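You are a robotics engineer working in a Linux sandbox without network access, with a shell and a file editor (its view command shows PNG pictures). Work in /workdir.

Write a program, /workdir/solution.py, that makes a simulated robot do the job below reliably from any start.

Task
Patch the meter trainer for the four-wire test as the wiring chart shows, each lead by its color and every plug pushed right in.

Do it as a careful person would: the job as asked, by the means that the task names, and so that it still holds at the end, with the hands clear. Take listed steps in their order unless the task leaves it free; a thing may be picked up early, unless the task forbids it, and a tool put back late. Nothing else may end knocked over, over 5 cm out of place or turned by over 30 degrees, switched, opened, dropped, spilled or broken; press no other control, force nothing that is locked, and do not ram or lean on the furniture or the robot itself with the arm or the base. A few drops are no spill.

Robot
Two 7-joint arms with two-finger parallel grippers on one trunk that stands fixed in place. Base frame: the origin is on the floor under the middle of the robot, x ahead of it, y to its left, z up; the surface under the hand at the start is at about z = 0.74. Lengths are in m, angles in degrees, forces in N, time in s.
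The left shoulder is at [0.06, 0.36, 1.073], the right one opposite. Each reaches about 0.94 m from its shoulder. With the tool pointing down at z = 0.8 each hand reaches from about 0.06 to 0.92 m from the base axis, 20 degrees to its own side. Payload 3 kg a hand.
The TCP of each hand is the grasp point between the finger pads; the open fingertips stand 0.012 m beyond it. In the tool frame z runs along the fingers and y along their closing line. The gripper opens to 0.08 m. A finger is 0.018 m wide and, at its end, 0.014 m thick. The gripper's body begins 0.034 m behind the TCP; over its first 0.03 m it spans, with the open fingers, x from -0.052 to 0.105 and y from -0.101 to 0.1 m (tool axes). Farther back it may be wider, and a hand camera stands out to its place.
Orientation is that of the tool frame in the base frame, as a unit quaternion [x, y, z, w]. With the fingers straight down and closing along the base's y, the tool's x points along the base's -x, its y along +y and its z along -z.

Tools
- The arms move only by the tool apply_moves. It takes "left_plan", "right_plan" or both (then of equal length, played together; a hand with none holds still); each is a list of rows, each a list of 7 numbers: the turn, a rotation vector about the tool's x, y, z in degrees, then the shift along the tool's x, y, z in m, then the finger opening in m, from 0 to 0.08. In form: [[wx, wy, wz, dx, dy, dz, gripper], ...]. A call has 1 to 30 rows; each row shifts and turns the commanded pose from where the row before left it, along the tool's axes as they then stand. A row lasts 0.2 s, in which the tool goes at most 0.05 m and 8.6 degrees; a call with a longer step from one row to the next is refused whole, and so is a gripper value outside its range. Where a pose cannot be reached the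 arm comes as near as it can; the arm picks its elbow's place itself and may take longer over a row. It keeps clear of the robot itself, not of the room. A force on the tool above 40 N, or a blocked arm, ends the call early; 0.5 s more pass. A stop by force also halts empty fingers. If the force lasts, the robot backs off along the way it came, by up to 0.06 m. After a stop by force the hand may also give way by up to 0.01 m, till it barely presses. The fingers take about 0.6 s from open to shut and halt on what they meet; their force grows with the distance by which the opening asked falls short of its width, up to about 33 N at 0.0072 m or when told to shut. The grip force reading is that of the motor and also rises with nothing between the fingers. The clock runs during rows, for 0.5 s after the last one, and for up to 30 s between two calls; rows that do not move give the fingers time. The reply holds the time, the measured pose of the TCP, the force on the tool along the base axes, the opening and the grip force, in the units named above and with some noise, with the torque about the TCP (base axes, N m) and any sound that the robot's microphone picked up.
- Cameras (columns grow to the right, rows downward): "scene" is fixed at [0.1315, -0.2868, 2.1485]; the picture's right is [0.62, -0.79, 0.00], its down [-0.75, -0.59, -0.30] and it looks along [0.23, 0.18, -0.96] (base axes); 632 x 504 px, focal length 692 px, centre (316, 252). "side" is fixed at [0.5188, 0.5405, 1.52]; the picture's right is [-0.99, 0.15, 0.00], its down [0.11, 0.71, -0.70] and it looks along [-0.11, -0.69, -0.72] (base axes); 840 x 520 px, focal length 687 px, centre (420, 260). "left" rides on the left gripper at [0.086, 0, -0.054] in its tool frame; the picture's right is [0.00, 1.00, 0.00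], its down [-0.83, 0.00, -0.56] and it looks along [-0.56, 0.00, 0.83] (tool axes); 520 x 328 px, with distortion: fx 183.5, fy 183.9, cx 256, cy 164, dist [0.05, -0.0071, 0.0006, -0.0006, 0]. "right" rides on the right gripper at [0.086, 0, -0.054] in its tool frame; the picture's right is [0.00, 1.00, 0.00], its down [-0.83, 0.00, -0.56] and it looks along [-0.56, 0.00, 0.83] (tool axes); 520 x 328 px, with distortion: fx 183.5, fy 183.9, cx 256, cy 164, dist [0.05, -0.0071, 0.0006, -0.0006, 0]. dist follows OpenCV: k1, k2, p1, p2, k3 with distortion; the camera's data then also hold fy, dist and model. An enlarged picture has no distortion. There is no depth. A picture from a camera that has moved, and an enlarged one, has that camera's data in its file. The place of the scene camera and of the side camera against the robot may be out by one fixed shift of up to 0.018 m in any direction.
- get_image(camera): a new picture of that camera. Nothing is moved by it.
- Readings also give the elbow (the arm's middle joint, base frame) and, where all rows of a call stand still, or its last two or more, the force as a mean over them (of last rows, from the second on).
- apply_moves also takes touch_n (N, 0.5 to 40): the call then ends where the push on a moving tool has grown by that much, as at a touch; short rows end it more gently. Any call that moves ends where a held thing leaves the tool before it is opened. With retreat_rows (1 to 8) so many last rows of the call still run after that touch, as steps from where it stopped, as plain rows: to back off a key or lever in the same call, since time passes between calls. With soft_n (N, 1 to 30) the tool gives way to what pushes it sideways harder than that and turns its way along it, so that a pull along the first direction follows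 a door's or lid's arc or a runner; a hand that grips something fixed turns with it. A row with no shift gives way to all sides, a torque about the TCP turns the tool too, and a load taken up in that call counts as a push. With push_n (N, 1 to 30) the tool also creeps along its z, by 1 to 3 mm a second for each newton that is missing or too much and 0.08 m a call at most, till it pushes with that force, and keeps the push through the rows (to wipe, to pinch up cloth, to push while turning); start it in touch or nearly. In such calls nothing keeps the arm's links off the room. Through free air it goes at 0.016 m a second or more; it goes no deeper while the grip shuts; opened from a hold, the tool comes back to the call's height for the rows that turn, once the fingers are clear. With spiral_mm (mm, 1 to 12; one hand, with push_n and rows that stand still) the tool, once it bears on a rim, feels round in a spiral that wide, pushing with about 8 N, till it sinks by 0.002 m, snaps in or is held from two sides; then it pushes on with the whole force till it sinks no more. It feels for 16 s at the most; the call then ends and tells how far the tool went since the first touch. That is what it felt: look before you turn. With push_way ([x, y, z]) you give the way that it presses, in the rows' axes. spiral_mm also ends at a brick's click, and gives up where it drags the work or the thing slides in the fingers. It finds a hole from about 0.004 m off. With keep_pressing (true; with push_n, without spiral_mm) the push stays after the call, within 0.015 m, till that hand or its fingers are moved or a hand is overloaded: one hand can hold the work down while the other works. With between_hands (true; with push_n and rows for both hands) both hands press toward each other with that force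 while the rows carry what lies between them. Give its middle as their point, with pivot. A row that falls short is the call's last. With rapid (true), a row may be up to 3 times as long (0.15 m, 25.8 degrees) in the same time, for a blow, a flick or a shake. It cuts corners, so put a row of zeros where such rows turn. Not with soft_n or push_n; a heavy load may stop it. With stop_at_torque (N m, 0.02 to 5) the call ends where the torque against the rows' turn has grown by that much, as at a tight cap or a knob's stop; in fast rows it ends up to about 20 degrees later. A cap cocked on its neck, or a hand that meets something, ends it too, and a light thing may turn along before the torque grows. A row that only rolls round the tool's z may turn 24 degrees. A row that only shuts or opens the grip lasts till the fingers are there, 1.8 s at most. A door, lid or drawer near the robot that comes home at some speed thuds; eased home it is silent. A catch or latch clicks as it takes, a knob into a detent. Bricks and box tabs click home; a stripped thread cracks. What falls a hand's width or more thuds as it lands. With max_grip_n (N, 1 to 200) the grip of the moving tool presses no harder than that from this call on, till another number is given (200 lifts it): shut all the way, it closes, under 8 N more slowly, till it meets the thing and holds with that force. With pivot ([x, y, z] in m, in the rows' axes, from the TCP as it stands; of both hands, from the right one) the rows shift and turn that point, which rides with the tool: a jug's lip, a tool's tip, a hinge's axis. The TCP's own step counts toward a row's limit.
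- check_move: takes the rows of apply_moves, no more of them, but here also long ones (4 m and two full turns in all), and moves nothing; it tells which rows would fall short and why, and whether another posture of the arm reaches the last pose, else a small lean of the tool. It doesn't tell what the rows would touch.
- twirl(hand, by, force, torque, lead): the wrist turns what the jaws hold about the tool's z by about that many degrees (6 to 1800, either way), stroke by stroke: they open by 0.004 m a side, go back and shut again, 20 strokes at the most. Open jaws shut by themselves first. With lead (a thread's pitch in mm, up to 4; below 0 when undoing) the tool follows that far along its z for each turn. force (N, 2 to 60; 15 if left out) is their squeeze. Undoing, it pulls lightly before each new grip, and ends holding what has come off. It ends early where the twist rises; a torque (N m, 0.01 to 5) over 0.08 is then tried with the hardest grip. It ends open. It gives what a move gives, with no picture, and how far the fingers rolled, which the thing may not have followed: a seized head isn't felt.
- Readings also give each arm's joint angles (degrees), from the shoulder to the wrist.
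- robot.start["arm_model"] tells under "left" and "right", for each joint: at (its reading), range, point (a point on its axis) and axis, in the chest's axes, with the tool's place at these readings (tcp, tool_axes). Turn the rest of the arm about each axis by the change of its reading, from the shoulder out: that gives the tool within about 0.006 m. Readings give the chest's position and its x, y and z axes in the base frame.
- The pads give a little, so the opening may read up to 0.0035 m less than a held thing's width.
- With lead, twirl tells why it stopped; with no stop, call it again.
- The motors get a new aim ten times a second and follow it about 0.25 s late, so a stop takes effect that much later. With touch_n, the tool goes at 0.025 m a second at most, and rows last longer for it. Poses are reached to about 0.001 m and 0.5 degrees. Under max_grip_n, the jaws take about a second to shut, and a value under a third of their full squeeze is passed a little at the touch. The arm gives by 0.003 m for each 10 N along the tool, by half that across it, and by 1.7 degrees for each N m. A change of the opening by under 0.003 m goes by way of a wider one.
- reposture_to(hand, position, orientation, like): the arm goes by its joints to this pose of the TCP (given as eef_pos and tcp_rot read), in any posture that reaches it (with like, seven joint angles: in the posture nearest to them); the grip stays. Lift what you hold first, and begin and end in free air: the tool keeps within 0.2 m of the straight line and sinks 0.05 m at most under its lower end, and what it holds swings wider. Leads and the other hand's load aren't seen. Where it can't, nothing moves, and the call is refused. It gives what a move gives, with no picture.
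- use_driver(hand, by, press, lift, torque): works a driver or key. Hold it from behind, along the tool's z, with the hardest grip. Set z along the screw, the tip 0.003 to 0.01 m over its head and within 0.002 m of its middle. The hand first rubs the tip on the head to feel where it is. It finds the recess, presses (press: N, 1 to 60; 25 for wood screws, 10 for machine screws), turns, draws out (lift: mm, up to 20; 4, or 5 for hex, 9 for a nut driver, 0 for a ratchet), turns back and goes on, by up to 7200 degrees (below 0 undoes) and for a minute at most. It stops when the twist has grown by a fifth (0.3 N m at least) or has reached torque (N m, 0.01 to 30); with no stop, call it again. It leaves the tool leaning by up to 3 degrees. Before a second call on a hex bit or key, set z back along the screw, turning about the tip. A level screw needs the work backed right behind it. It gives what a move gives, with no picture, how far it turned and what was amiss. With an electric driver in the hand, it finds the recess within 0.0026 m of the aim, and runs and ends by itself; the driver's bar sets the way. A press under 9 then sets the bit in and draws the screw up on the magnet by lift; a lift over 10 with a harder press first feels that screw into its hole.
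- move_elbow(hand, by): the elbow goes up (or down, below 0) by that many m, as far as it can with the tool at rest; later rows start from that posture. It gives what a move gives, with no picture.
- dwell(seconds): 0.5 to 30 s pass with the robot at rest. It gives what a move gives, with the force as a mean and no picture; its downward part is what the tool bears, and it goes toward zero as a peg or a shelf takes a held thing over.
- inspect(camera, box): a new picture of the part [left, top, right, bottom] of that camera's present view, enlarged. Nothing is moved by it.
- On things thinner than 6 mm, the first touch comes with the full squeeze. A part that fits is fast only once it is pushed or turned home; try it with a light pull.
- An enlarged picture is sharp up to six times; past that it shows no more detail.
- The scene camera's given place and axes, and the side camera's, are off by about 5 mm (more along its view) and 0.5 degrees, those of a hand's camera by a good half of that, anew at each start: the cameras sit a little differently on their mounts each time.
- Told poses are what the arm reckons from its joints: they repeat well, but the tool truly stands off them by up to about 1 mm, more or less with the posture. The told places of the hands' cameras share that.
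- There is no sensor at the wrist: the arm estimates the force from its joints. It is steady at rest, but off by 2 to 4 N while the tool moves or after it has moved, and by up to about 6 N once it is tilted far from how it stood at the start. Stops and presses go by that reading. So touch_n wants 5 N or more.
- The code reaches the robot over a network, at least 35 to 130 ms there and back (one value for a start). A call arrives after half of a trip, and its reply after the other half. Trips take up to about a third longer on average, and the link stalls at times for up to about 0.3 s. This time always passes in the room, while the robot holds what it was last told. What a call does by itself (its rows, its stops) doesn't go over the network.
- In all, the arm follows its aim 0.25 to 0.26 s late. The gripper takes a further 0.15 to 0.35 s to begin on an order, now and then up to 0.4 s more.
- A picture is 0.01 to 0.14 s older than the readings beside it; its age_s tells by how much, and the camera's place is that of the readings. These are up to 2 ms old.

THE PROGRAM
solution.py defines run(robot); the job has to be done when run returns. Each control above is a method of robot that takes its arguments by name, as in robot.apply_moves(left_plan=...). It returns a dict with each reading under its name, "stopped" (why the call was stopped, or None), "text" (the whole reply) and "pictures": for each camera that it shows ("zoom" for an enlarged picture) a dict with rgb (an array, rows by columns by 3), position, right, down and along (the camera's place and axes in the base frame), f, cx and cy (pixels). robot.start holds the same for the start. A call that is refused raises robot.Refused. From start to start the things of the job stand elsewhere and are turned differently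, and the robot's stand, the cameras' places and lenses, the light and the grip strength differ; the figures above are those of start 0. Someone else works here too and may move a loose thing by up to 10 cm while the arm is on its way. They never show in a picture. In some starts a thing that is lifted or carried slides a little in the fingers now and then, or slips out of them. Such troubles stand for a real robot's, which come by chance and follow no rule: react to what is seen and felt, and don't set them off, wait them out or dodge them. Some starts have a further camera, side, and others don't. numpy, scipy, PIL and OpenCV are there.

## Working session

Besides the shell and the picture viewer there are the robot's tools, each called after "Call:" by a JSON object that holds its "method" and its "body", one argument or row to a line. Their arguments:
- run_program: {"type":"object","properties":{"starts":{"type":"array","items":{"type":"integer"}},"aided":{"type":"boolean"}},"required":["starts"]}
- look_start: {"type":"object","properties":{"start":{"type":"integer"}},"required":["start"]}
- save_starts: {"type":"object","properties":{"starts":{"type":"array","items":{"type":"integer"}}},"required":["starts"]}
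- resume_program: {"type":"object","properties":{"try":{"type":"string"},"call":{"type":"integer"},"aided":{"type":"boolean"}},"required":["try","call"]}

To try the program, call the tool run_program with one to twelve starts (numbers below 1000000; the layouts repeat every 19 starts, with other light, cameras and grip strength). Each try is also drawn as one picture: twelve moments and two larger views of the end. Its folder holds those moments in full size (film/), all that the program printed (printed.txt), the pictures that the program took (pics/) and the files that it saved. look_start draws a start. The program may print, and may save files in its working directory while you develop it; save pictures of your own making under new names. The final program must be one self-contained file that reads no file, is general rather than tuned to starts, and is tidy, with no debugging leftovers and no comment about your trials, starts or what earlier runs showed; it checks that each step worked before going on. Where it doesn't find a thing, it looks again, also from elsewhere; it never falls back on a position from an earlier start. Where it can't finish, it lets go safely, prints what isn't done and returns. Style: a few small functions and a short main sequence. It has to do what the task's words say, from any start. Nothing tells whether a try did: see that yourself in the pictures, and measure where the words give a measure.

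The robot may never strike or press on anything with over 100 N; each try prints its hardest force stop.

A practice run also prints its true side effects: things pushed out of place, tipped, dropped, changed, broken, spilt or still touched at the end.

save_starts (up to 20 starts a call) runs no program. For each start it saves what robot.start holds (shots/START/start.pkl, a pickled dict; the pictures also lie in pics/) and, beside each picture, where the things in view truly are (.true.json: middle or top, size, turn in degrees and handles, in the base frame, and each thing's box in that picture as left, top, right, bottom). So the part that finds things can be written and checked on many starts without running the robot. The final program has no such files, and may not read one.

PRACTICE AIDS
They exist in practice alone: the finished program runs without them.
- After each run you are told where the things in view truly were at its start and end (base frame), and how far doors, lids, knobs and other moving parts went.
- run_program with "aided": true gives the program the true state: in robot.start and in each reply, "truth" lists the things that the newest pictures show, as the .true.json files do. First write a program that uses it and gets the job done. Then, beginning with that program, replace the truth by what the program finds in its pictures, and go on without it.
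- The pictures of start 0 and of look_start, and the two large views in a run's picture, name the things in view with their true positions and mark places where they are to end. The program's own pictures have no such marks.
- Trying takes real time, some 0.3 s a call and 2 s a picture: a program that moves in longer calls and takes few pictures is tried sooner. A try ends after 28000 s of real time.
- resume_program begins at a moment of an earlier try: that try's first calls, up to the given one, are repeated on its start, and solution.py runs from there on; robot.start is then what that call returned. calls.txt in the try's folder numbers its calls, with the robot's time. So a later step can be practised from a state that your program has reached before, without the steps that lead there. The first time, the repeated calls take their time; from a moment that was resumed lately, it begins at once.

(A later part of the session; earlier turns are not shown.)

View /workdir/tmp/m0.png

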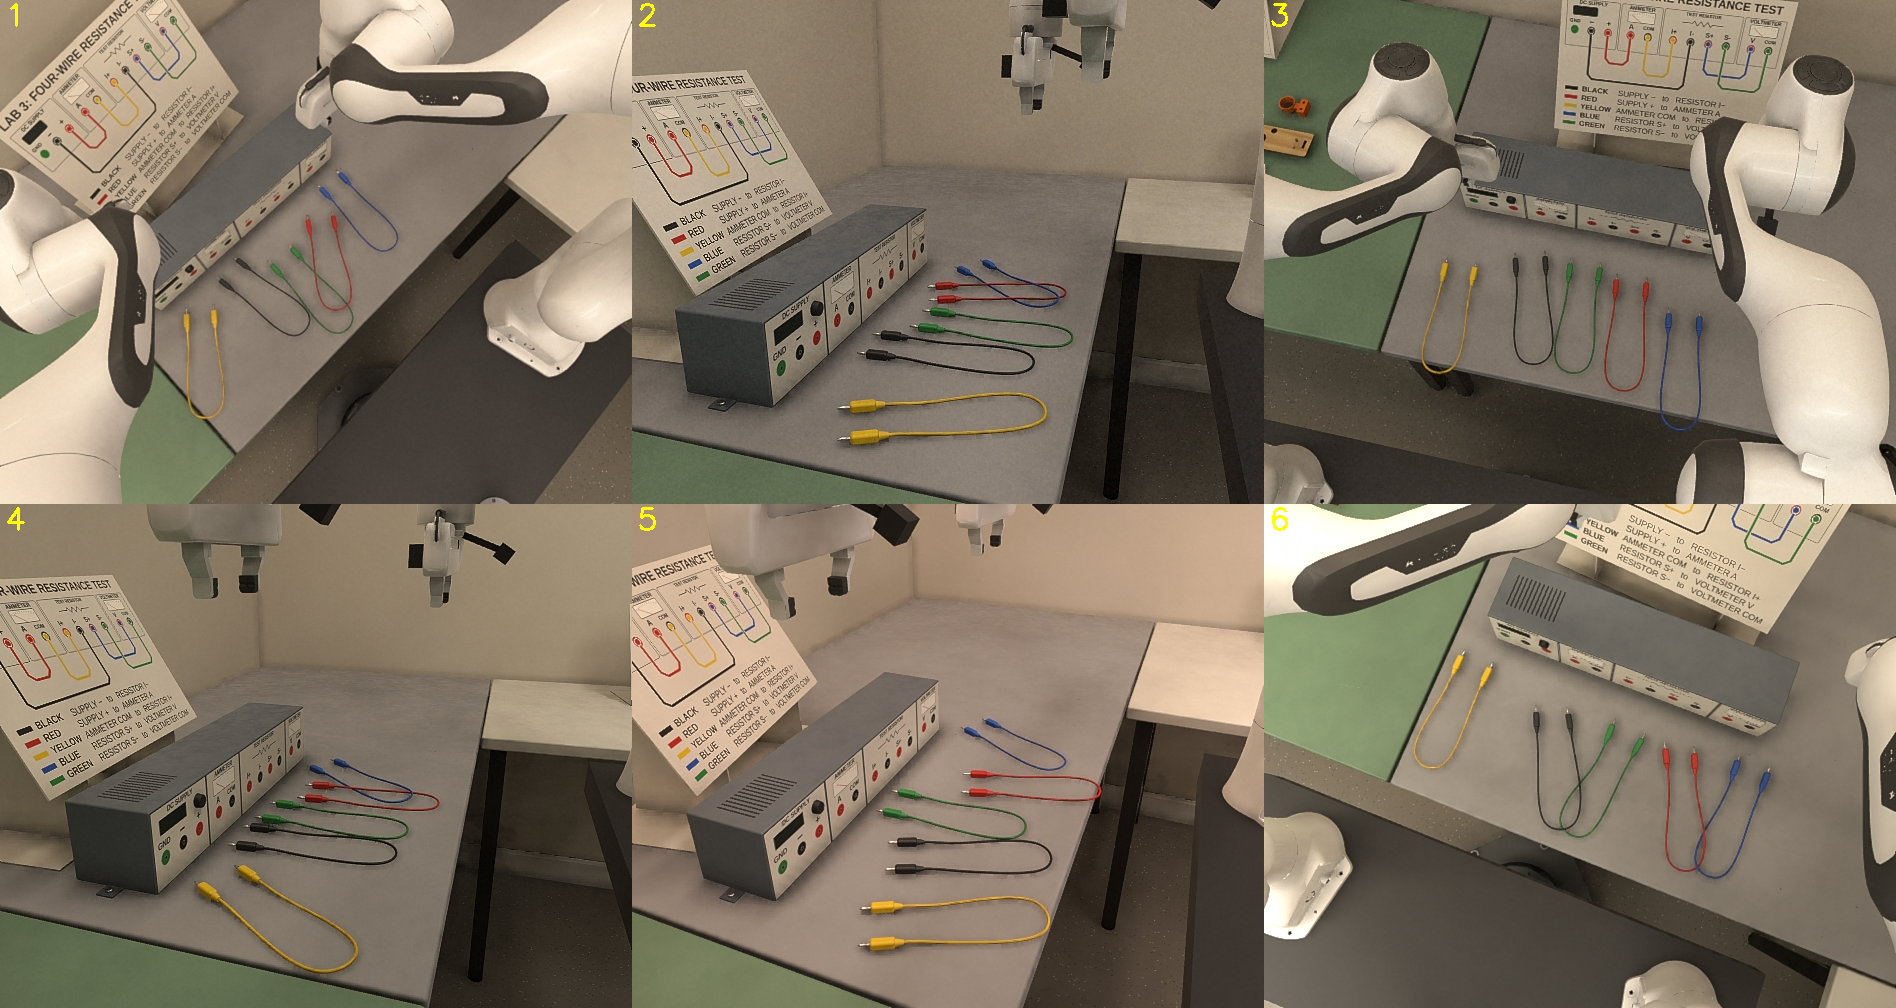

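View /workdir/tmp/m6.png

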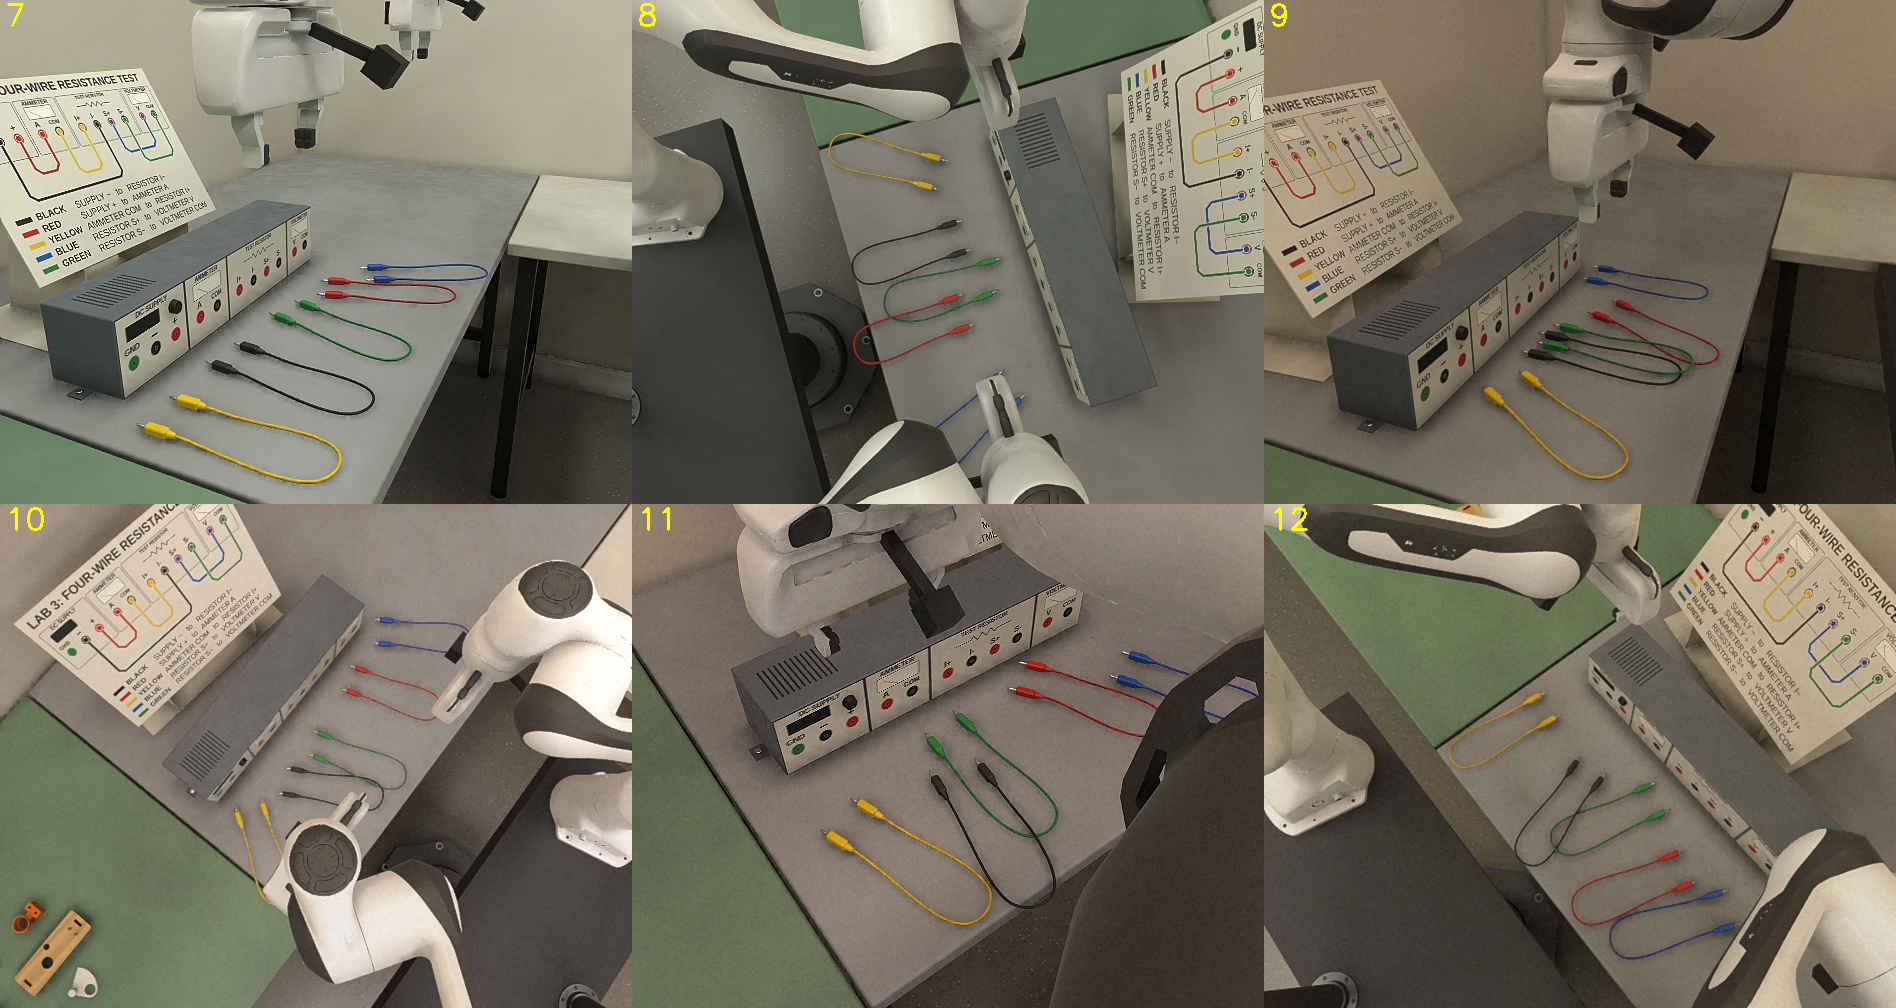

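View /workdir/tmp/m12.png

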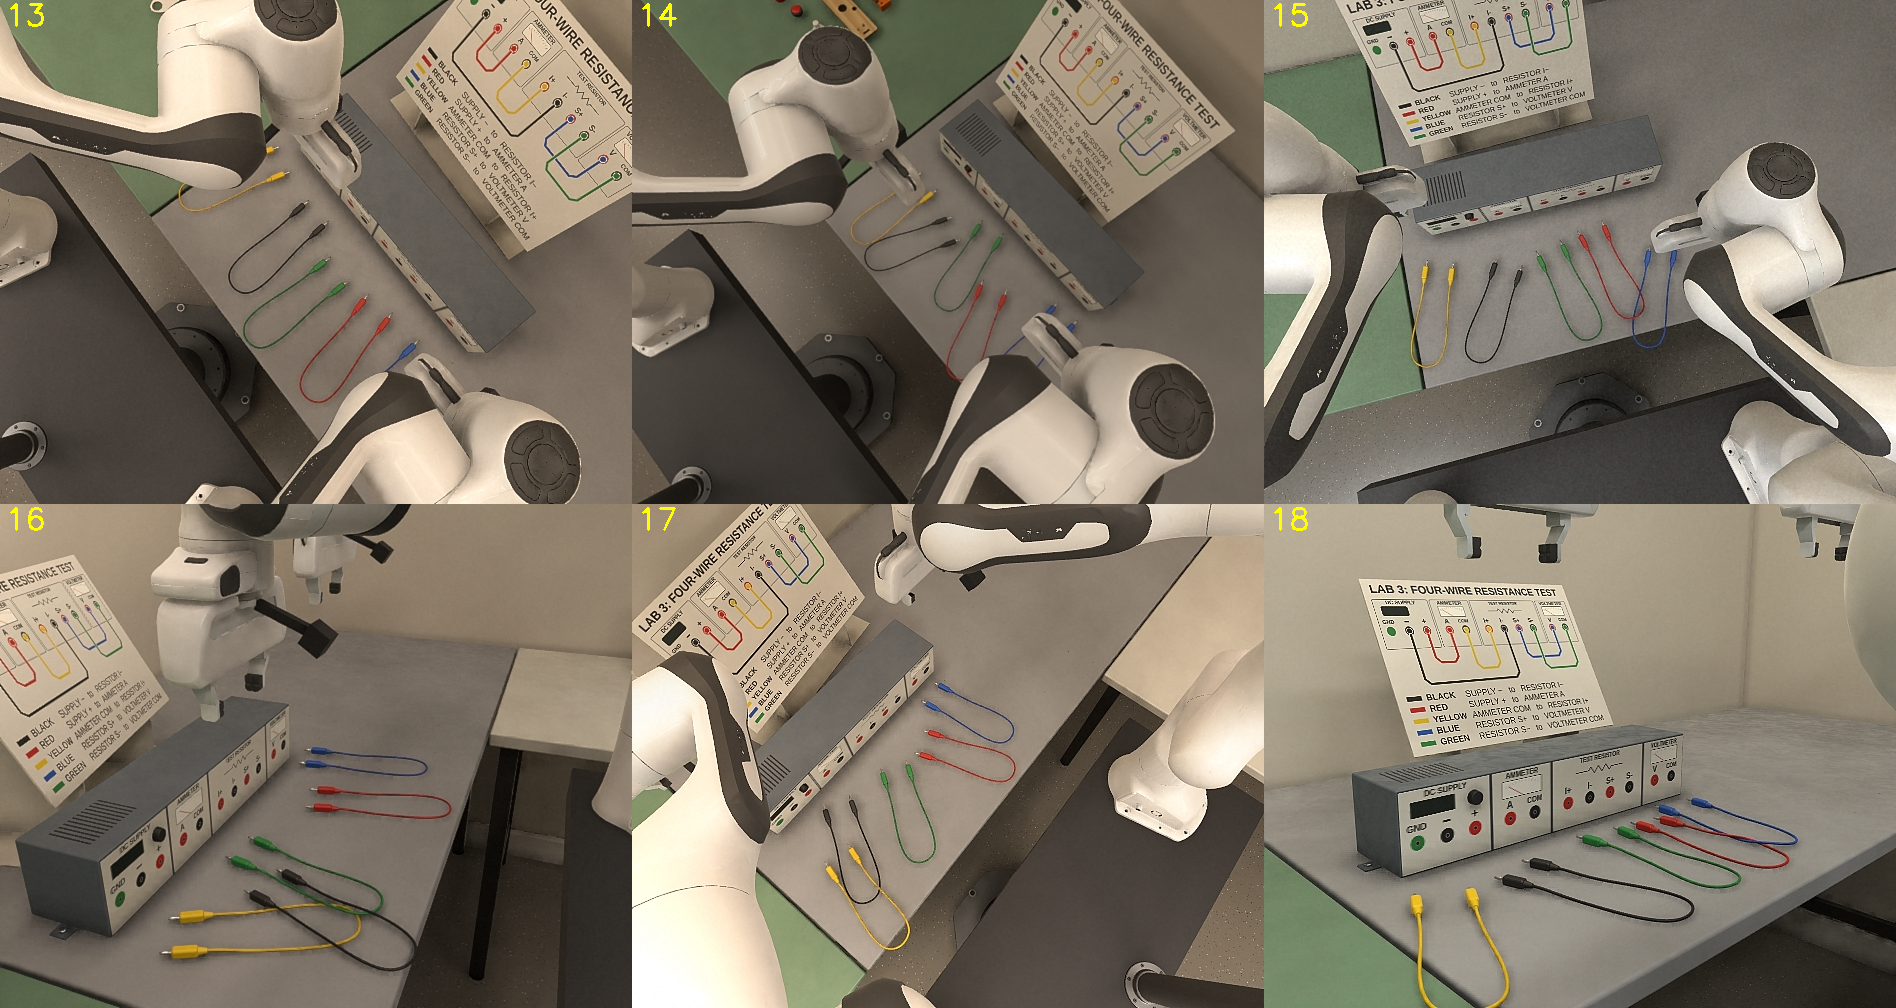

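```bash
cd /workdir; python3 -c "
import json,glob
names=set()
for i in range(19):
    T={}
    for f in glob.glob(f'shots/{i}/pics/*.true.json'):
        for t in json.load(open(f))['things']:
            T[(t['name'],tuple(t['centre']))]=t
            names.add(t['name'])
    print(i, ' '.join(f\"{k[0][:2]}({k[1][0]:.2f},{k[1][1]:.2f},{k[1][2]:.3f},{t.get('yaw')+90:.0f})\" for k,t in sorted(T.items()) if 'plug' in k[0]))
    print('    ',[ (t['name'],t['centre'],t.get('size'),t.get('yaw')) for k,t in T.items() if 'plug' not in k[0] and 'lead' not in k[0]])
print(names)
"
python3 -c "
import pickle,cv2
s=pickle.load(open('shots/18/start.pkl','rb'))
im=s['pictures']['scene']['rgb'][:,:,::-1]
cv2.imwrite('tmp/a.png',cv2.resize(im[60:504,60:560],None,fx=3,fy=3,interpolation=cv2.INTER_CUBIC))
"
```

```text
0 bl(0.41,-0.00,0.746,12) bl(0.42,-0.06,0.746,12) bl(0.52,-0.41,0.746,27) bl(0.55,-0.46,0.746,27) gr(0.48,-0.11,0.746,20) gr(0.49,-0.17,0.746,13) re(0.43,-0.22,0.746,4) re(0.45,-0.28,0.746,9) ye(0.44,0.13,0.746,11) ye(0.45,0.07,0.746,11)
     [('wiring chart', [0.85, -0.182, 0.921], [0.42, 0.193, 0.361], -103.0)]
1 bl(0.56,0.05,0.746,8) bl(0.57,-0.01,0.746,8) bl(0.56,-0.33,0.746,-5) bl(0.56,-0.27,0.746,-5) gr(0.50,-0.11,0.746,-4) gr(0.51,-0.05,0.746,-3) re(0.49,-0.23,0.746,-36) re(0.53,-0.18,0.746,-36) ye(0.52,0.12,0.746,-37) ye(0.56,0.17,0.746,-37)
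     [('wiring chart', [0.905, -0.049, 0.921], [0.42, 0.193, 0.361], -79.0)]
2 bl(0.60,-0.00,0.746,5) bl(0.61,-0.06,0.746,5) bl(0.55,-0.41,0.746,-43) bl(0.58,-0.36,0.746,-38) gr(0.56,-0.10,0.746,2) gr(0.56,-0.16,0.746,2) re(0.57,-0.21,0.746,23) re(0.59,-0.27,0.746,23) ye(0.54,0.17,0.746,27) ye(0.56,0.12,0.746,27)
     []
3 bl(0.56,0.06,0.746,17) bl(0.57,0.00,0.746,16) bl(0.51,-0.26,0.746,6) bl(0.51,-0.32,0.746,6) gr(0.57,-0.05,0.746,6) gr(0.57,-0.11,0.746,3) re(0.56,-0.15,0.746,6) re(0.56,-0.21,0.746,6) ye(0.52,0.20,0.746,4) ye(0.52,0.14,0.746,4)
     [('wiring chart', [0.943, -0.165, 0.921], [0.42, 0.193, 0.361], -86.0)]
4 bl(0.66,0.06,0.746,6) bl(0.67,-0.01,0.746,6) bl(0.63,-0.32,0.746,-33) bl(0.67,-0.27,0.746,-33) gr(0.66,-0.10,0.746,1) gr(0.66,-0.04,0.746,1) re(0.63,-0.14,0.746,7) re(0.63,-0.20,0.746,7) ye(0.63,0.12,0.746,-29) ye(0.66,0.17,0.746,-29)
     []
5 bl(0.54,0.03,0.746,24) bl(0.56,-0.03,0.746,24) bl(0.57,-0.46,0.746,-26) bl(0.60,-0.40,0.746,-26) gr(0.62,-0.09,0.746,4) gr(0.62,-0.14,0.746,4) re(0.51,-0.19,0.746,19) re(0.53,-0.25,0.746,19) ye(0.50,0.16,0.746,28) ye(0.53,0.11,0.746,28)
     []
6 bl(0.44,0.06,0.746,24) bl(0.46,0.00,0.746,30) bl(0.49,-0.38,0.746,-2) bl(0.49,-0.32,0.746,0) gr(0.47,-0.14,0.746,-8) gr(0.47,-0.08,0.746,-1) re(0.47,-0.19,0.746,26) re(0.48,-0.25,0.746,23) ye(0.49,0.18,0.746,-3) ye(0.49,0.24,0.746,-3)
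     [('wiring chart', [0.829, -0.075, 0.921], [0.42, 0.193, 0.361], -95.0)]
7 bl(0.69,0.12,0.746,-7) bl(0.70,0.18,0.746,-7) bl(0.60,-0.19,0.746,31) bl(0.63,-0.24,0.746,31) gr(0.68,-0.04,0.746,-14) gr(0.69,0.02,0.746,-14) re(0.65,-0.09,0.746,19) re(0.67,-0.15,0.746,19) ye(0.69,0.33,0.746,1) ye(0.69,0.27,0.746,1)
     []
8 bl(0.54,0.09,0.746,1) bl(0.54,0.15,0.746,1) bl(0.53,-0.16,0.746,25) bl(0.55,-0.22,0.746,25) gr(0.56,-0.01,0.746,6) gr(0.59,0.05,0.746,-2) re(0.50,0.01,0.746,2) re(0.50,-0.05,0.746,3) ye(0.52,0.23,0.746,-33) ye(0.55,0.28,0.746,-33)
     [('wiring chart', [0.952, 0.077, 0.921], [0.42, 0.193, 0.361], -106.0)]
9 bl(0.65,0.09,0.746,0) bl(0.65,0.03,0.746,0) bl(0.67,-0.25,0.746,0) bl(0.67,-0.19,0.746,0) gr(0.64,-0.01,0.746,-1) gr(0.64,0.06,0.746,0) re(0.58,-0.12,0.746,-24) re(0.61,-0.06,0.746,-18) ye(0.64,0.15,0.746,-28) ye(0.66,0.20,0.746,-28)
     []
10 bl(0.60,0.03,0.746,29) bl(0.62,-0.03,0.746,28) bl(0.64,-0.39,0.746,33) bl(0.68,-0.44,0.746,33) gr(0.60,-0.08,0.746,15) gr(0.62,-0.13,0.746,16) re(0.63,-0.25,0.746,18) re(0.65,-0.31,0.746,18) ye(0.62,0.09,0.746,-33) ye(0.66,0.14,0.746,-33)
     []
11 bl(0.56,0.07,0.746,-5) bl(0.58,0.14,0.746,-10) bl(0.57,-0.21,0.746,27) bl(0.60,-0.26,0.746,27) gr(0.64,0.10,0.746,-4) gr(0.65,0.04,0.746,1) re(0.64,-0.07,0.746,34) re(0.68,-0.12,0.746,34) ye(0.58,0.29,0.746,19) ye(0.60,0.24,0.746,19)
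     [('wiring chart', [0.955, -0.068, 0.921], [0.42, 0.193, 0.361], -91.0)]
12 bl(0.42,0.07,0.746,16) bl(0.44,0.01,0.746,14) bl(0.44,-0.34,0.746,-24) bl(0.47,-0.29,0.746,-24) gr(0.49,-0.11,0.746,-15) gr(0.50,-0.06,0.746,-14) re(0.43,-0.24,0.746,-19) re(0.45,-0.19,0.746,-19) ye(0.45,0.17,0.746,-8) ye(0.45,0.23,0.746,-8)
     [('wiring chart', [0.841, -0.019, 0.921], [0.42, 0.193, 0.361], -101.0)]
13 bl(0.53,0.04,0.746,4) bl(0.54,-0.02,0.746,4) bl(0.53,-0.32,0.746,4) bl(0.53,-0.38,0.746,4) gr(0.49,-0.14,0.746,0) gr(0.49,-0.08,0.746,0) re(0.51,-0.19,0.746,13) re(0.52,-0.25,0.746,13) ye(0.54,0.12,0.746,-16) ye(0.56,0.18,0.746,-16)
     [('wiring chart', [0.912, -0.104, 0.921], [0.42, 0.193, 0.361], -95.0)]
14 bl(0.63,0.04,0.746,-20) bl(0.65,0.10,0.746,-20) bl(0.70,-0.23,0.746,5) bl(0.70,-0.29,0.746,5) gr(0.70,0.03,0.746,17) gr(0.71,-0.03,0.746,17) re(0.60,-0.09,0.746,26) re(0.63,-0.14,0.746,26) ye(0.66,0.17,0.746,-2) ye(0.67,0.23,0.746,-2)
     []
15 bl(0.52,0.07,0.746,-31) bl(0.55,0.12,0.746,-31) bl(0.48,-0.28,0.746,-27) bl(0.49,-0.23,0.746,-26) gr(0.54,0.01,0.746,12) gr(0.56,-0.05,0.746,12) re(0.57,-0.09,0.746,14) re(0.58,-0.15,0.746,8) ye(0.56,0.22,0.746,-19) ye(0.58,0.27,0.746,-19)
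     []
16 bl(0.51,0.01,0.746,-19) bl(0.53,0.07,0.746,-18) bl(0.61,-0.32,0.746,11) bl(0.62,-0.38,0.746,11) gr(0.58,-0.05,0.746,-16) gr(0.59,0.01,0.746,-11) re(0.54,-0.18,0.746,15) re(0.56,-0.23,0.746,15) ye(0.57,0.19,0.746,27) ye(0.59,0.13,0.746,30)
     []
17 bl(0.53,0.09,0.746,-29) bl(0.56,0.15,0.746,-29) bl(0.56,-0.21,0.746,8) bl(0.57,-0.27,0.746,8) gr(0.49,-0.05,0.746,-33) gr(0.52,0.00,0.746,-33) re(0.48,-0.10,0.746,20) re(0.50,-0.16,0.746,20) ye(0.46,0.17,0.746,-15) ye(0.47,0.23,0.746,-14)
     [('wiring chart', [0.897, -0.076, 0.921], [0.42, 0.193, 0.361], -81.0)]
18 bl(0.61,0.21,0.746,19) bl(0.63,0.15,0.746,19) bl(0.65,-0.21,0.746,-3) bl(0.66,-0.14,0.746,-4) gr(0.64,-0.02,0.746,-5) gr(0.65,0.04,0.746,9) re(0.63,-0.10,0.746,7) re(0.63,-0.06,0.746,1) ye(0.60,0.27,0.746,-26) ye(0.63,0.32,0.746,-26)
     []
{'blue patch lead', 'black patch lead', 'red banana plug', 'blue banana plug', 'yellow banana plug', 'green patch lead', 'green banana plug', 'black banana plug', 'wiring chart', 'yellow patch lead', 'red patch lead'}
```

View /workdir/tmp/a.png

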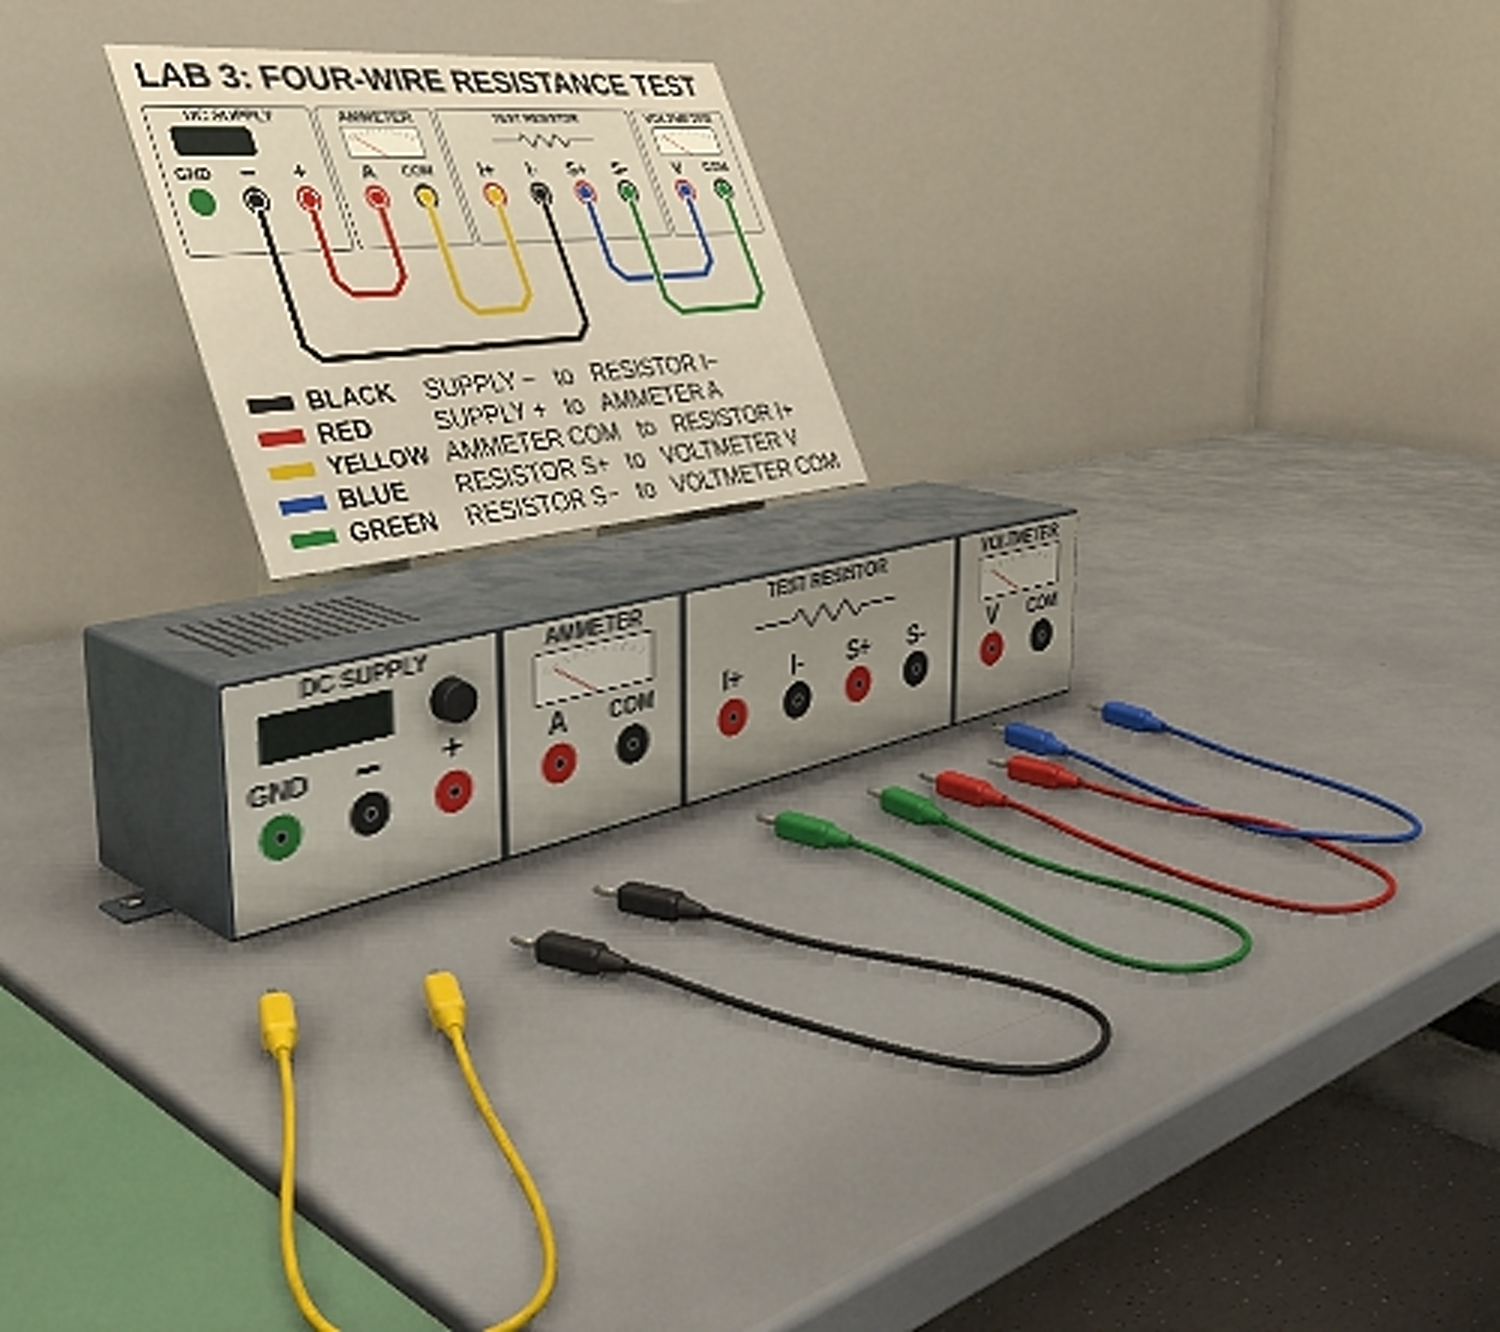

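```bash
cd /workdir; cat > solution.py <<'EOF'
import numpy as np, pickle, time
from scipy.spatial.transform import Rotation as Rot

def tool_R(yaw, tilt):
    return (Rot.from_euler('z', yaw, degrees=True) * Rot.from_euler('y', -tilt, degrees=True) * Rot.from_quat([0,1,0,0]))

S = {}
def rows_to(hand, p, R, grip):
    r = S['r']
    p0 = np.array(r[hand+'_eef_pos']); R0 = Rot.from_quat(r[hand+'_tcp_rot'])
    w = (R0.inv()*R).as_rotvec(degrees=True)
    n = int(max(1, np.ceil(np.linalg.norm(p-p0)/0.04), np.ceil(np.linalg.norm(w)/8)))
    rows=[]
    for i in range(n):
        Ri = R0*Rot.from_rotvec(w*i/n, degrees=True)
        rows.append([*(w/n), *Ri.inv().apply((p-p0)/n), grip])
    return [[float(v) for v in x] for x in rows]

def go(robot, hand, p, R, grip=0.08, **kw):
    t=time.time()
    p=np.array(p)
    r = robot.apply_moves(**{hand+'_plan': rows_to(hand,p,R,grip)}, **kw)
    S['r']=r
    print('go',hand,p,'err',np.round((np.array(r[hand+'_eef_pos'])-p)*1000,1), np.round((R.inv()*Rot.from_quat(r[hand+'_tcp_rot'])).as_rotvec(degrees=True),2), r['stopped'], list(r['pictures']), round(time.time()-t,1), r[hand+'_joint angles'])
    return r

def run(robot):
    S['r']=robot.start
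    out={}
    r=go(robot,'left',[0.42,0.25,0.95],tool_R(0,15))
    print(r['text'])
    for i,(p,yaw,tilt) in enumerate([([0.48,-0.35,0.90],10,20),([0.48,-0.15,0.90],10,20),([0.45,-0.05,0.90],10,20),([0.47,-0.05,0.82],10,25),([0.49,-0.2,0.82],10,25),([0.52,-0.33,0.82],10,25)]):
        r=go(robot,'right',p,tool_R(yaw,tilt))
        t=time.time()
        g=robot.get_image(camera='right'); print('get',time.time()-t, list(g['pictures']))
        t=time.time()
        z=robot.inspect(camera='right',box=[130,60,390,224]); print('insp',time.time()-t)
        if i==0: print(g['text'], z['text'], {k:(v if k!='rgb' else v.shape) for k,v in z['pictures']['zoom'].items()})
        out[i]=(dict(r),dict(g),dict(z))
    for box in ([200,100,290,160],[200,100,260,160],[0,0,520,328],[0,100,520,200]):
        z=robot.inspect(camera='right',box=box)
        print(box,{k:(v if k!='rgb' else v.shape) for k,v in z['pictures']['zoom'].items()})
        out[str(box)]=dict(z)
    r=go(robot,'right',[0.45,-0.2,0.82],tool_R(0,0),0.012)
    r=go(robot,'left',[0.40,0.2,0.86],tool_R(-90,30))
    out['hand']=dict(robot.inspect(camera='left',box=[150,30,370,200]))
    pickle.dump(out,open('explore1.pkl','wb'))
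EOF
```

```text
(no output)
```

Call:
{"method": "run_program", "body": {
  "starts": [0],
  "aided": true
}}

```text
start 0: the program ran to its end; ended at 18 s after 26 calls; force stops 0; side effects: none; picture: runs/002_start0/film.png
truly, at the start (base frame, m): black patch lead middle [0.296, -0.057, 0.742]; black banana plug middle [0.411, -0.001, 0.746], turned -78.0 degrees; black banana plug middle [0.424, -0.06, 0.746], turned -78.0 degrees; red patch lead middle [0.319, -0.266, 0.744]; red banana plug middle [0.432, -0.222, 0.746], turned -86.0 degrees; red banana plug middle [0.45, -0.276, 0.746], turned -81.0 degrees; yellow patch lead middle [0.32, 0.078, 0.742]; yellow banana plug middle [0.436, 0.131, 0.746], turned -79.0 degrees; yellow banana plug middle [0.447, 0.072, 0.746], turned -79.0 degrees; blue patch lead middle [0.422, -0.488, 0.742]; blue banana plug middle [0.519, -0.405, 0.746], turned -63.0 degrees; blue banana plug middle [0.546, -0.459, 0.746], turned -63.0 degrees; green patch lead middle [0.369, -0.176, 0.744]; green banana plug middle [0.479, -0.108, 0.746], turned -70.0 degrees; green banana plug middle [0.495, -0.165, 0.746], turned -77.0 degrees; wiring chart middle [0.85, -0.182, 0.921], turned -103.0 degrees
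truly, at the end (base frame, m): black patch lead middle [0.296, -0.057, 0.742]; black banana plug middle [0.411, -0.001, 0.746], turned -78.0 degrees; black banana plug middle [0.424, -0.06, 0.746], turned -78.0 degrees; red patch lead middle [0.319, -0.266, 0.744]; red banana plug middle [0.432, -0.222, 0.746], turned -86.0 degrees; red banana plug middle [0.45, -0.276, 0.746], turned -81.0 degrees; yellow patch lead middle [0.32, 0.078, 0.742]; yellow banana plug middle [0.436, 0.131, 0.746], turned -79.0 degrees; yellow banana plug middle [0.447, 0.072, 0.746], turned -79.0 degrees; blue patch lead middle [0.422, -0.488, 0.742]; blue banana plug middle [0.519, -0.405, 0.746], turned -63.0 degrees; blue banana plug middle [0.546, -0.459, 0.746], turned -63.0 degrees; green patch lead middle [0.369, -0.176, 0.744]; green banana plug middle [0.479, -0.108, 0.746], turned -70.0 degrees; green banana plug middle [0.495, -0.165, 0.746], turned -77.0 degrees; wiring chart middle [0.85, -0.182, 0.921], turned -103.0 degrees
833, -0.3688,  0.9202]), 'right': array([-0.1742,  0.9848,  0.0019]), 'down': array([0.5755, 0.1002, 0.8116]), 'along': array([ 0.7989,  0.1425, -0.5842]), 'f': 371.1, 'cx': 252.0, 'cy': 206.9, 'age_s': 0.099, 'rgb': (327, 520, 3)}
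go right [ 0.48 -0.15  0.9 ] err [-0.5  1.   0.2] [ 0.21  0.13 -0.17] None [] 1.8 [-10.9, 2.2, 32.6, 152.4, -40.4, 8.1, 50.6]
get 1.847402572631836 ['right']
insp 0.8898208141326904
go right [ 0.45 -0.05  0.9 ] err [-0.2 -0.1 -0.4] [0.26 0.02 0.05] None [] 1.7 [-0.6, 7.0, 35.6, 145.1, -49.2, 16.4, 70.2]
get 1.0177264213562012 ['right']
insp 0.7177553176879883
go right [ 0.47 -0.05  0.82] err [ 0.  -0.2  0.1] [-0.43 -0.1   0.22] None [] 1.2 [6.7, 23.4, 24.5, 134.9, -94.1, 16.4, 108.1]
get 0.9605045318603516 ['right']
insp 0.5956206321716309
go right [ 0.49 -0.2   0.82] err [0.1 1.1 0.7] [-0.2  -0.06 -0.3 ] None [] 1.0 [-10.6, 19.3, 21.3, 139.9, -117.6, 6.7, 114.2]
get 0.7922117710113525 ['right']
insp 0.5403869152069092
go right [ 0.52 -0.33  0.82] err [ 0.  -0.7  1. ] [ 0.18  0.1  -0.14] None [] 1.2 [-43.4, 24.3, 33.8, 138.4, -121.5, 3.9, 96.2]
get 1.123091220855713 ['right']
insp 0.4914417266845703
[200, 100, 290, 160] {'position': array([ 0.4215, -0.3497,  0.8326]), 'right': array([-0.1719,  0.9851, -0.0054]), 'down': array([0.5042, 0.0926, 0.8586]), 'along': array([ 0.8463,  0.1449, -0.5127]), 'f': 1009.4, 'cx': 319.8, 'cy': 349.2, 'age_s': 0.107, 'rgb': (327, 520, 3)}
[200, 100, 260, 160] {'position': array([ 0.4215, -0.3497,  0.8327]), 'right': array([-0.1717,  0.9852, -0.0054]), 'down': array([0.5042, 0.0926, 0.8586]), 'along': array([ 0.8463,  0.1446, -0.5126]), 'f': 1009.4, 'cx': 402.2, 'cy': 349.2, 'age_s': 0.117, 'rgb': (327, 520, 3)}
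[0, 0, 520, 328] {'position': array([ 0.4215, -0.3496,  0.8327]), 'right': array([-0.1718,  0.9852, -0.0054]), 'down': array([0.5042, 0.0926, 0.8586]), 'along': array([ 0.8464,  0.1447, -0.5126]), 'f': 189.7, 'cx': 258.6, 'cy': 163.8, 'age_s': 0.113, 'rgb': (327, 520, 3)}
[0, 100, 520, 200] {'position': array([ 0.4215, -0.3496,  0.8326]), 'right': array([-0.1717,  0.9852, -0.0055]), 'down': array([0.5042, 0.0926, 0.8586]), 'along': array([ 0.8464,  0.1446, -0.5126]), 'f': 195.6, 'cx': 255.6, 'cy': 169.5, 'age_s': 0.1, 'rgb': (327, 520, 3)}
go right [ 0.45 -0.2   0.82] err [ 0.3 -0.3  0.1] [ 0.11 -0.11  0.46] None [] 1.4 [-39.0, 20.5, 53.5, 149.1, -43.3, 24.4, 53.8]
go left [0.4  0.2  0.86] err [ 0.2  0.1 -0.5] [-0.04 -0.23  0.18] None [] 2.7 [99.7, -32.3, -96.2, 165.4, -11.2, 9.6, -77.1]
```

```bash
cd /workdir; ls runs/002_start0 runs/002_start0/pics | head -70; head -c 3500 runs/002_start0/printed.txt; cat runs/002_start0/calls.txt | cut -c1-200 | head
```

```text
runs/002_start0:
calls.txt
explore1.pkl
film
film.png
pics
printed.txt
solution.py

runs/002_start0/pics:
000_left.json
000_left.png
000_right.json
000_right.png
000_scene.json
000_scene.png
000_side.json
000_side.png
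003_right.json
003_right.png
004_zoom.json
004_zoom.png
007_right.json
007_right.png
008_zoom.json
008_zoom.png
010_right.json
010_right.png
011_zoom.json
011_zoom.png
013_right.json
013_right.png
014_zoom.json
014_zoom.png
016_right.json
016_right.png
017_zoom.json
017_zoom.png
020_right.json
020_right.png
021_zoom.json
021_zoom.png
022_zoom.json
022_zoom.png
023_zoom.json
023_zoom.png
024_zoom.json
024_zoom.png
025_zoom.json
025_zoom.png
029_zoom.json
029_zoom.png
go left [0.42 0.25 0.95] err [ 0.2  0.4 -0.3] [ 0.26 -0.06  0.2 ] None [] 1.8 [18.3, -22.9, -2.1, 167.8, -13.3, 21.1, 27.9]
time: 1.8
left_eef_pos: [0.4202, 0.2504, 0.9497]
left_tcp_rot: [0.002, 0.991, -0.002, 0.131]
left_contact_force: [0.7, 1.8, 1.1]
left_ft_torque: [-0.18, 0.1, -0.07]
left_width: 0.08
left_grip_force: 0.1
left_joint angles: [18.3, -22.9, -2.1, 167.8, -13.3, 21.1, 27.9]
left_elbow: [0.0159, 0.3781, 1.396]
right_eef_pos: [0.5351, -0.4101, 1.0523]
right_tcp_rot: [0.0, 1.0, 0.0, 0.0]
right_contact_force: [0.0, -1.3, -1.1]
right_ft_torque: [0.08, 0.03, 0.04]
right_width: 0.08
right_grip_force: 0.1
right_joint angles: [-6.4, -10.7, 0.3, 133.6, 0.1, 57.1, -6.1]
right_elbow: [0.0821, -0.3619, 1.3989]
left joints allow a turn about the tool's z of: [270.0, -140.0]
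chest position: [-0.0001, -0.0001, 1.073]
chest axes: [[1.0, 0.0, 0.0], [0.0, 1.0, 0.0], [0.0, 0.0, 1.0]]
go right [ 0.48 -0.35  0.9 ] err [ 0.  -0.2 -0.5] [-0.07 -0.12  0.11] None [] 1.8 [12.5, -4.8, -6.1, 163.1, 28.3, 1.9, -31.7]
get 1.1244807243347168 ['right']
insp 1.0092973709106445
taken 2.02 times; it has an f, cx and cy of its own {'position': array([ 0.3833, -0.3688,  0.9202]), 'right': array([-0.1742,  0.9848,  0.0019]), 'down': array([0.5755, 0.1002, 0.8116]), 'along': array([ 0.7989,  0.1425, -0.5842]), 'f': 371.1, 'cx': 252.0, 'cy': 206.9, 'age_s': 0.099, 'rgb': (327, 520, 3)}
go right [ 0.48 -0.15  0.9 ] err [-0.5  1.   0.2] [ 0.21  0.13 -0.17] None [] 1.8 [-10.9, 2.2, 32.6, 152.4, -40.4, 8.1, 50.6]
get 1.847402572631836 ['right']
insp 0.8898208141326904
go right [ 0.45 -0.05  0.9 ] err [-0.2 -0.1 -0.4] [0.26 0.02 0.05] None [] 1.7 [-0.6, 7.0, 35.6, 145.1, -49.2, 16.4, 70.2]
get 1.0177264213562012 ['right']
insp 0.7177553176879883
go right [ 0.47 -0.05  0.82] err [ 0.  -0.2  0.1] [-0.43 -0.1   0.22] None [] 1.2 [6.7, 23.4, 24.5, 134.9, -94.1, 16.4, 108.1]
get 0.9605045318603516 ['right']
insp 0.5956206321716309
go right [ 0.49 -0.2   0.82] err [0.1 1.1 0.7] [-0.2  -0.06 -0.3 ] None [] 1.0 [-10.6, 19.3, 21.3, 139.9, -117.6, 6.7, 114.2]
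get 0.7922117710113525 ['right']
insp 0.5403869152069092
go right [ 0.52 -0.33  0.82] err [ 0.  -0.7  1. ] [ 0.18  0.1  -0.14] None [] 1.2 [-43.4, 24.3, 33.8, 138.4, -121.5, 3.9, 96.2]
get 1.123091220855713 ['right']
insp 0.4914417266845703
[200, 100, 290, 160] {'position': array([ 0.4215, -0.3497,  0.8326]), 'right': array([-0.1719,  0.9851, -0.0054]), 'down': array([0.5042, 0.0926, 0.8586]), 'along': array([ 0.8463,  0.1449, -0.5127]), 'f': 1009.4, 'cx': 319.8, 'cy': 349.2, 'age_s': 0.107, 'rgb': (327, 520, 3)}
[200, 100, 260, 160] {'position': array([ 0.4215, -0.3497,  0.8327]), 'right': array([-0.1717,  0.9852, -0.0054]), 'down': array([0.5042, 0.0926, 0.8586]), 'along': array([ 0.8463,  0.1446, -0.5126]), 'f': 1009.4, 'cx': 402.2, 'cy': 349.2, 'age_s': 0.117, 'rgb': (327, 520, 3)}
[0, 0, 520, 328] {'position': array([ 0.4215, -0.3496,  0.8327]), 'right': array([-0.1718,  0.9852, -0.0054]), 'down': array([0.5042, 0.0926, 0.8586]), 'along': array([ 0.8464,  0.1447, -0.5126]), 'f': 189.7, 'cx': 258.6, 'cy': 163.8, 'age_s': 0.113, 'rgb': (327, 520, 3)}
[0, 100, 520, 200] {'position': array([ 0.4215, -0.3496,  0.8326]), 'right': array([-0.1717,  0.9852, -0.0055]), 'down': array([0.5042, 0.0926, 0.8586]), 'along': array([ 0.8464,  0.1446, -0.5126]), 'f': 195.6, 'cx': 255.6, 'cy': 169.5, 'age_s': 0.1, 'rgb': (327, 520, 3)}
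go right [ 0.45 -0.2   0.82] err [ 0.3 -0.3  0.1] [ 0.11 -0.11  0.46] None [] 1.4 [-39.0, 20.5, 53.5, 1 1.8 s apply_moves
2 3.7 s apply_moves
3 3.8 s get_image
4 3.9 s inspect
5 5.8 s apply_moves
6 6.0 s get_image
7 6.1 s inspect
8 7.3 s apply_moves
9 7.4 s get_image
10 7.5 s inspect
```

View /workdir/runs/002_start0/film.png

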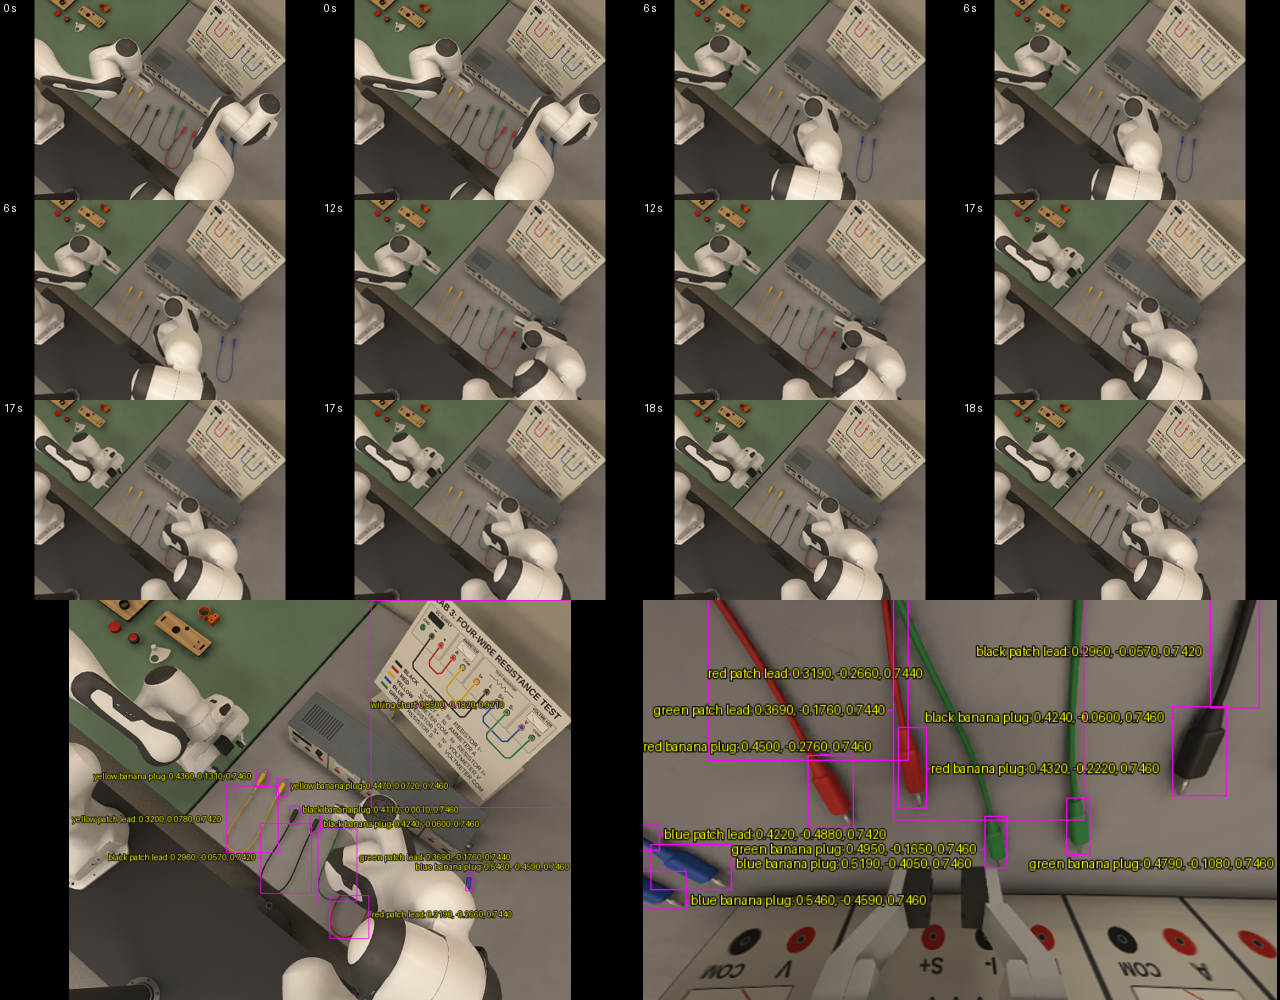

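```bash
cd /workdir; cat > mont.py <<'EOF'
import sys, cv2, numpy as np, os
# usage: mont.py out cols scale rot files...
out, cols, sc, rot = sys.argv[1], int(sys.argv[2]), float(sys.argv[3]), int(sys.argv[4])
ims=[]
for f in sys.argv[5:]:
    im=cv2.imread(f)
    if rot: im=im[::-1,::-1].copy()
    im=cv2.resize(im,None,fx=sc,fy=sc,interpolation=cv2.INTER_CUBIC if sc>1 else cv2.INTER_AREA)
    cv2.putText(im,os.path.basename(f)[:-4],(3,14),0,0.45,(0,255,255),1)
    ims.append(im)
H=max(i.shape[0] for i in ims); W=max(i.shape[1] for i in ims)
ims=[cv2.copyMakeBorder(i,0,H-i.shape[0],0,W-i.shape[1],0) for i in ims]
while len(ims)%cols: ims.append(ims[0]*0)
cv2.imwrite(out,np.vstack([np.hstack(ims[k:k+cols]) for k in range(0,len(ims),cols)]))
EOF
cd runs/002_start0/pics; python3 /workdir/mont.py /workdir/tmp/a.png 3 1 1 003_right.png 007_right.png 010_right.png 013_right.png 016_right.png 020_right.png 014_zoom.png 022_zoom.png 029_zoom.png
```

```text
(no output)
```

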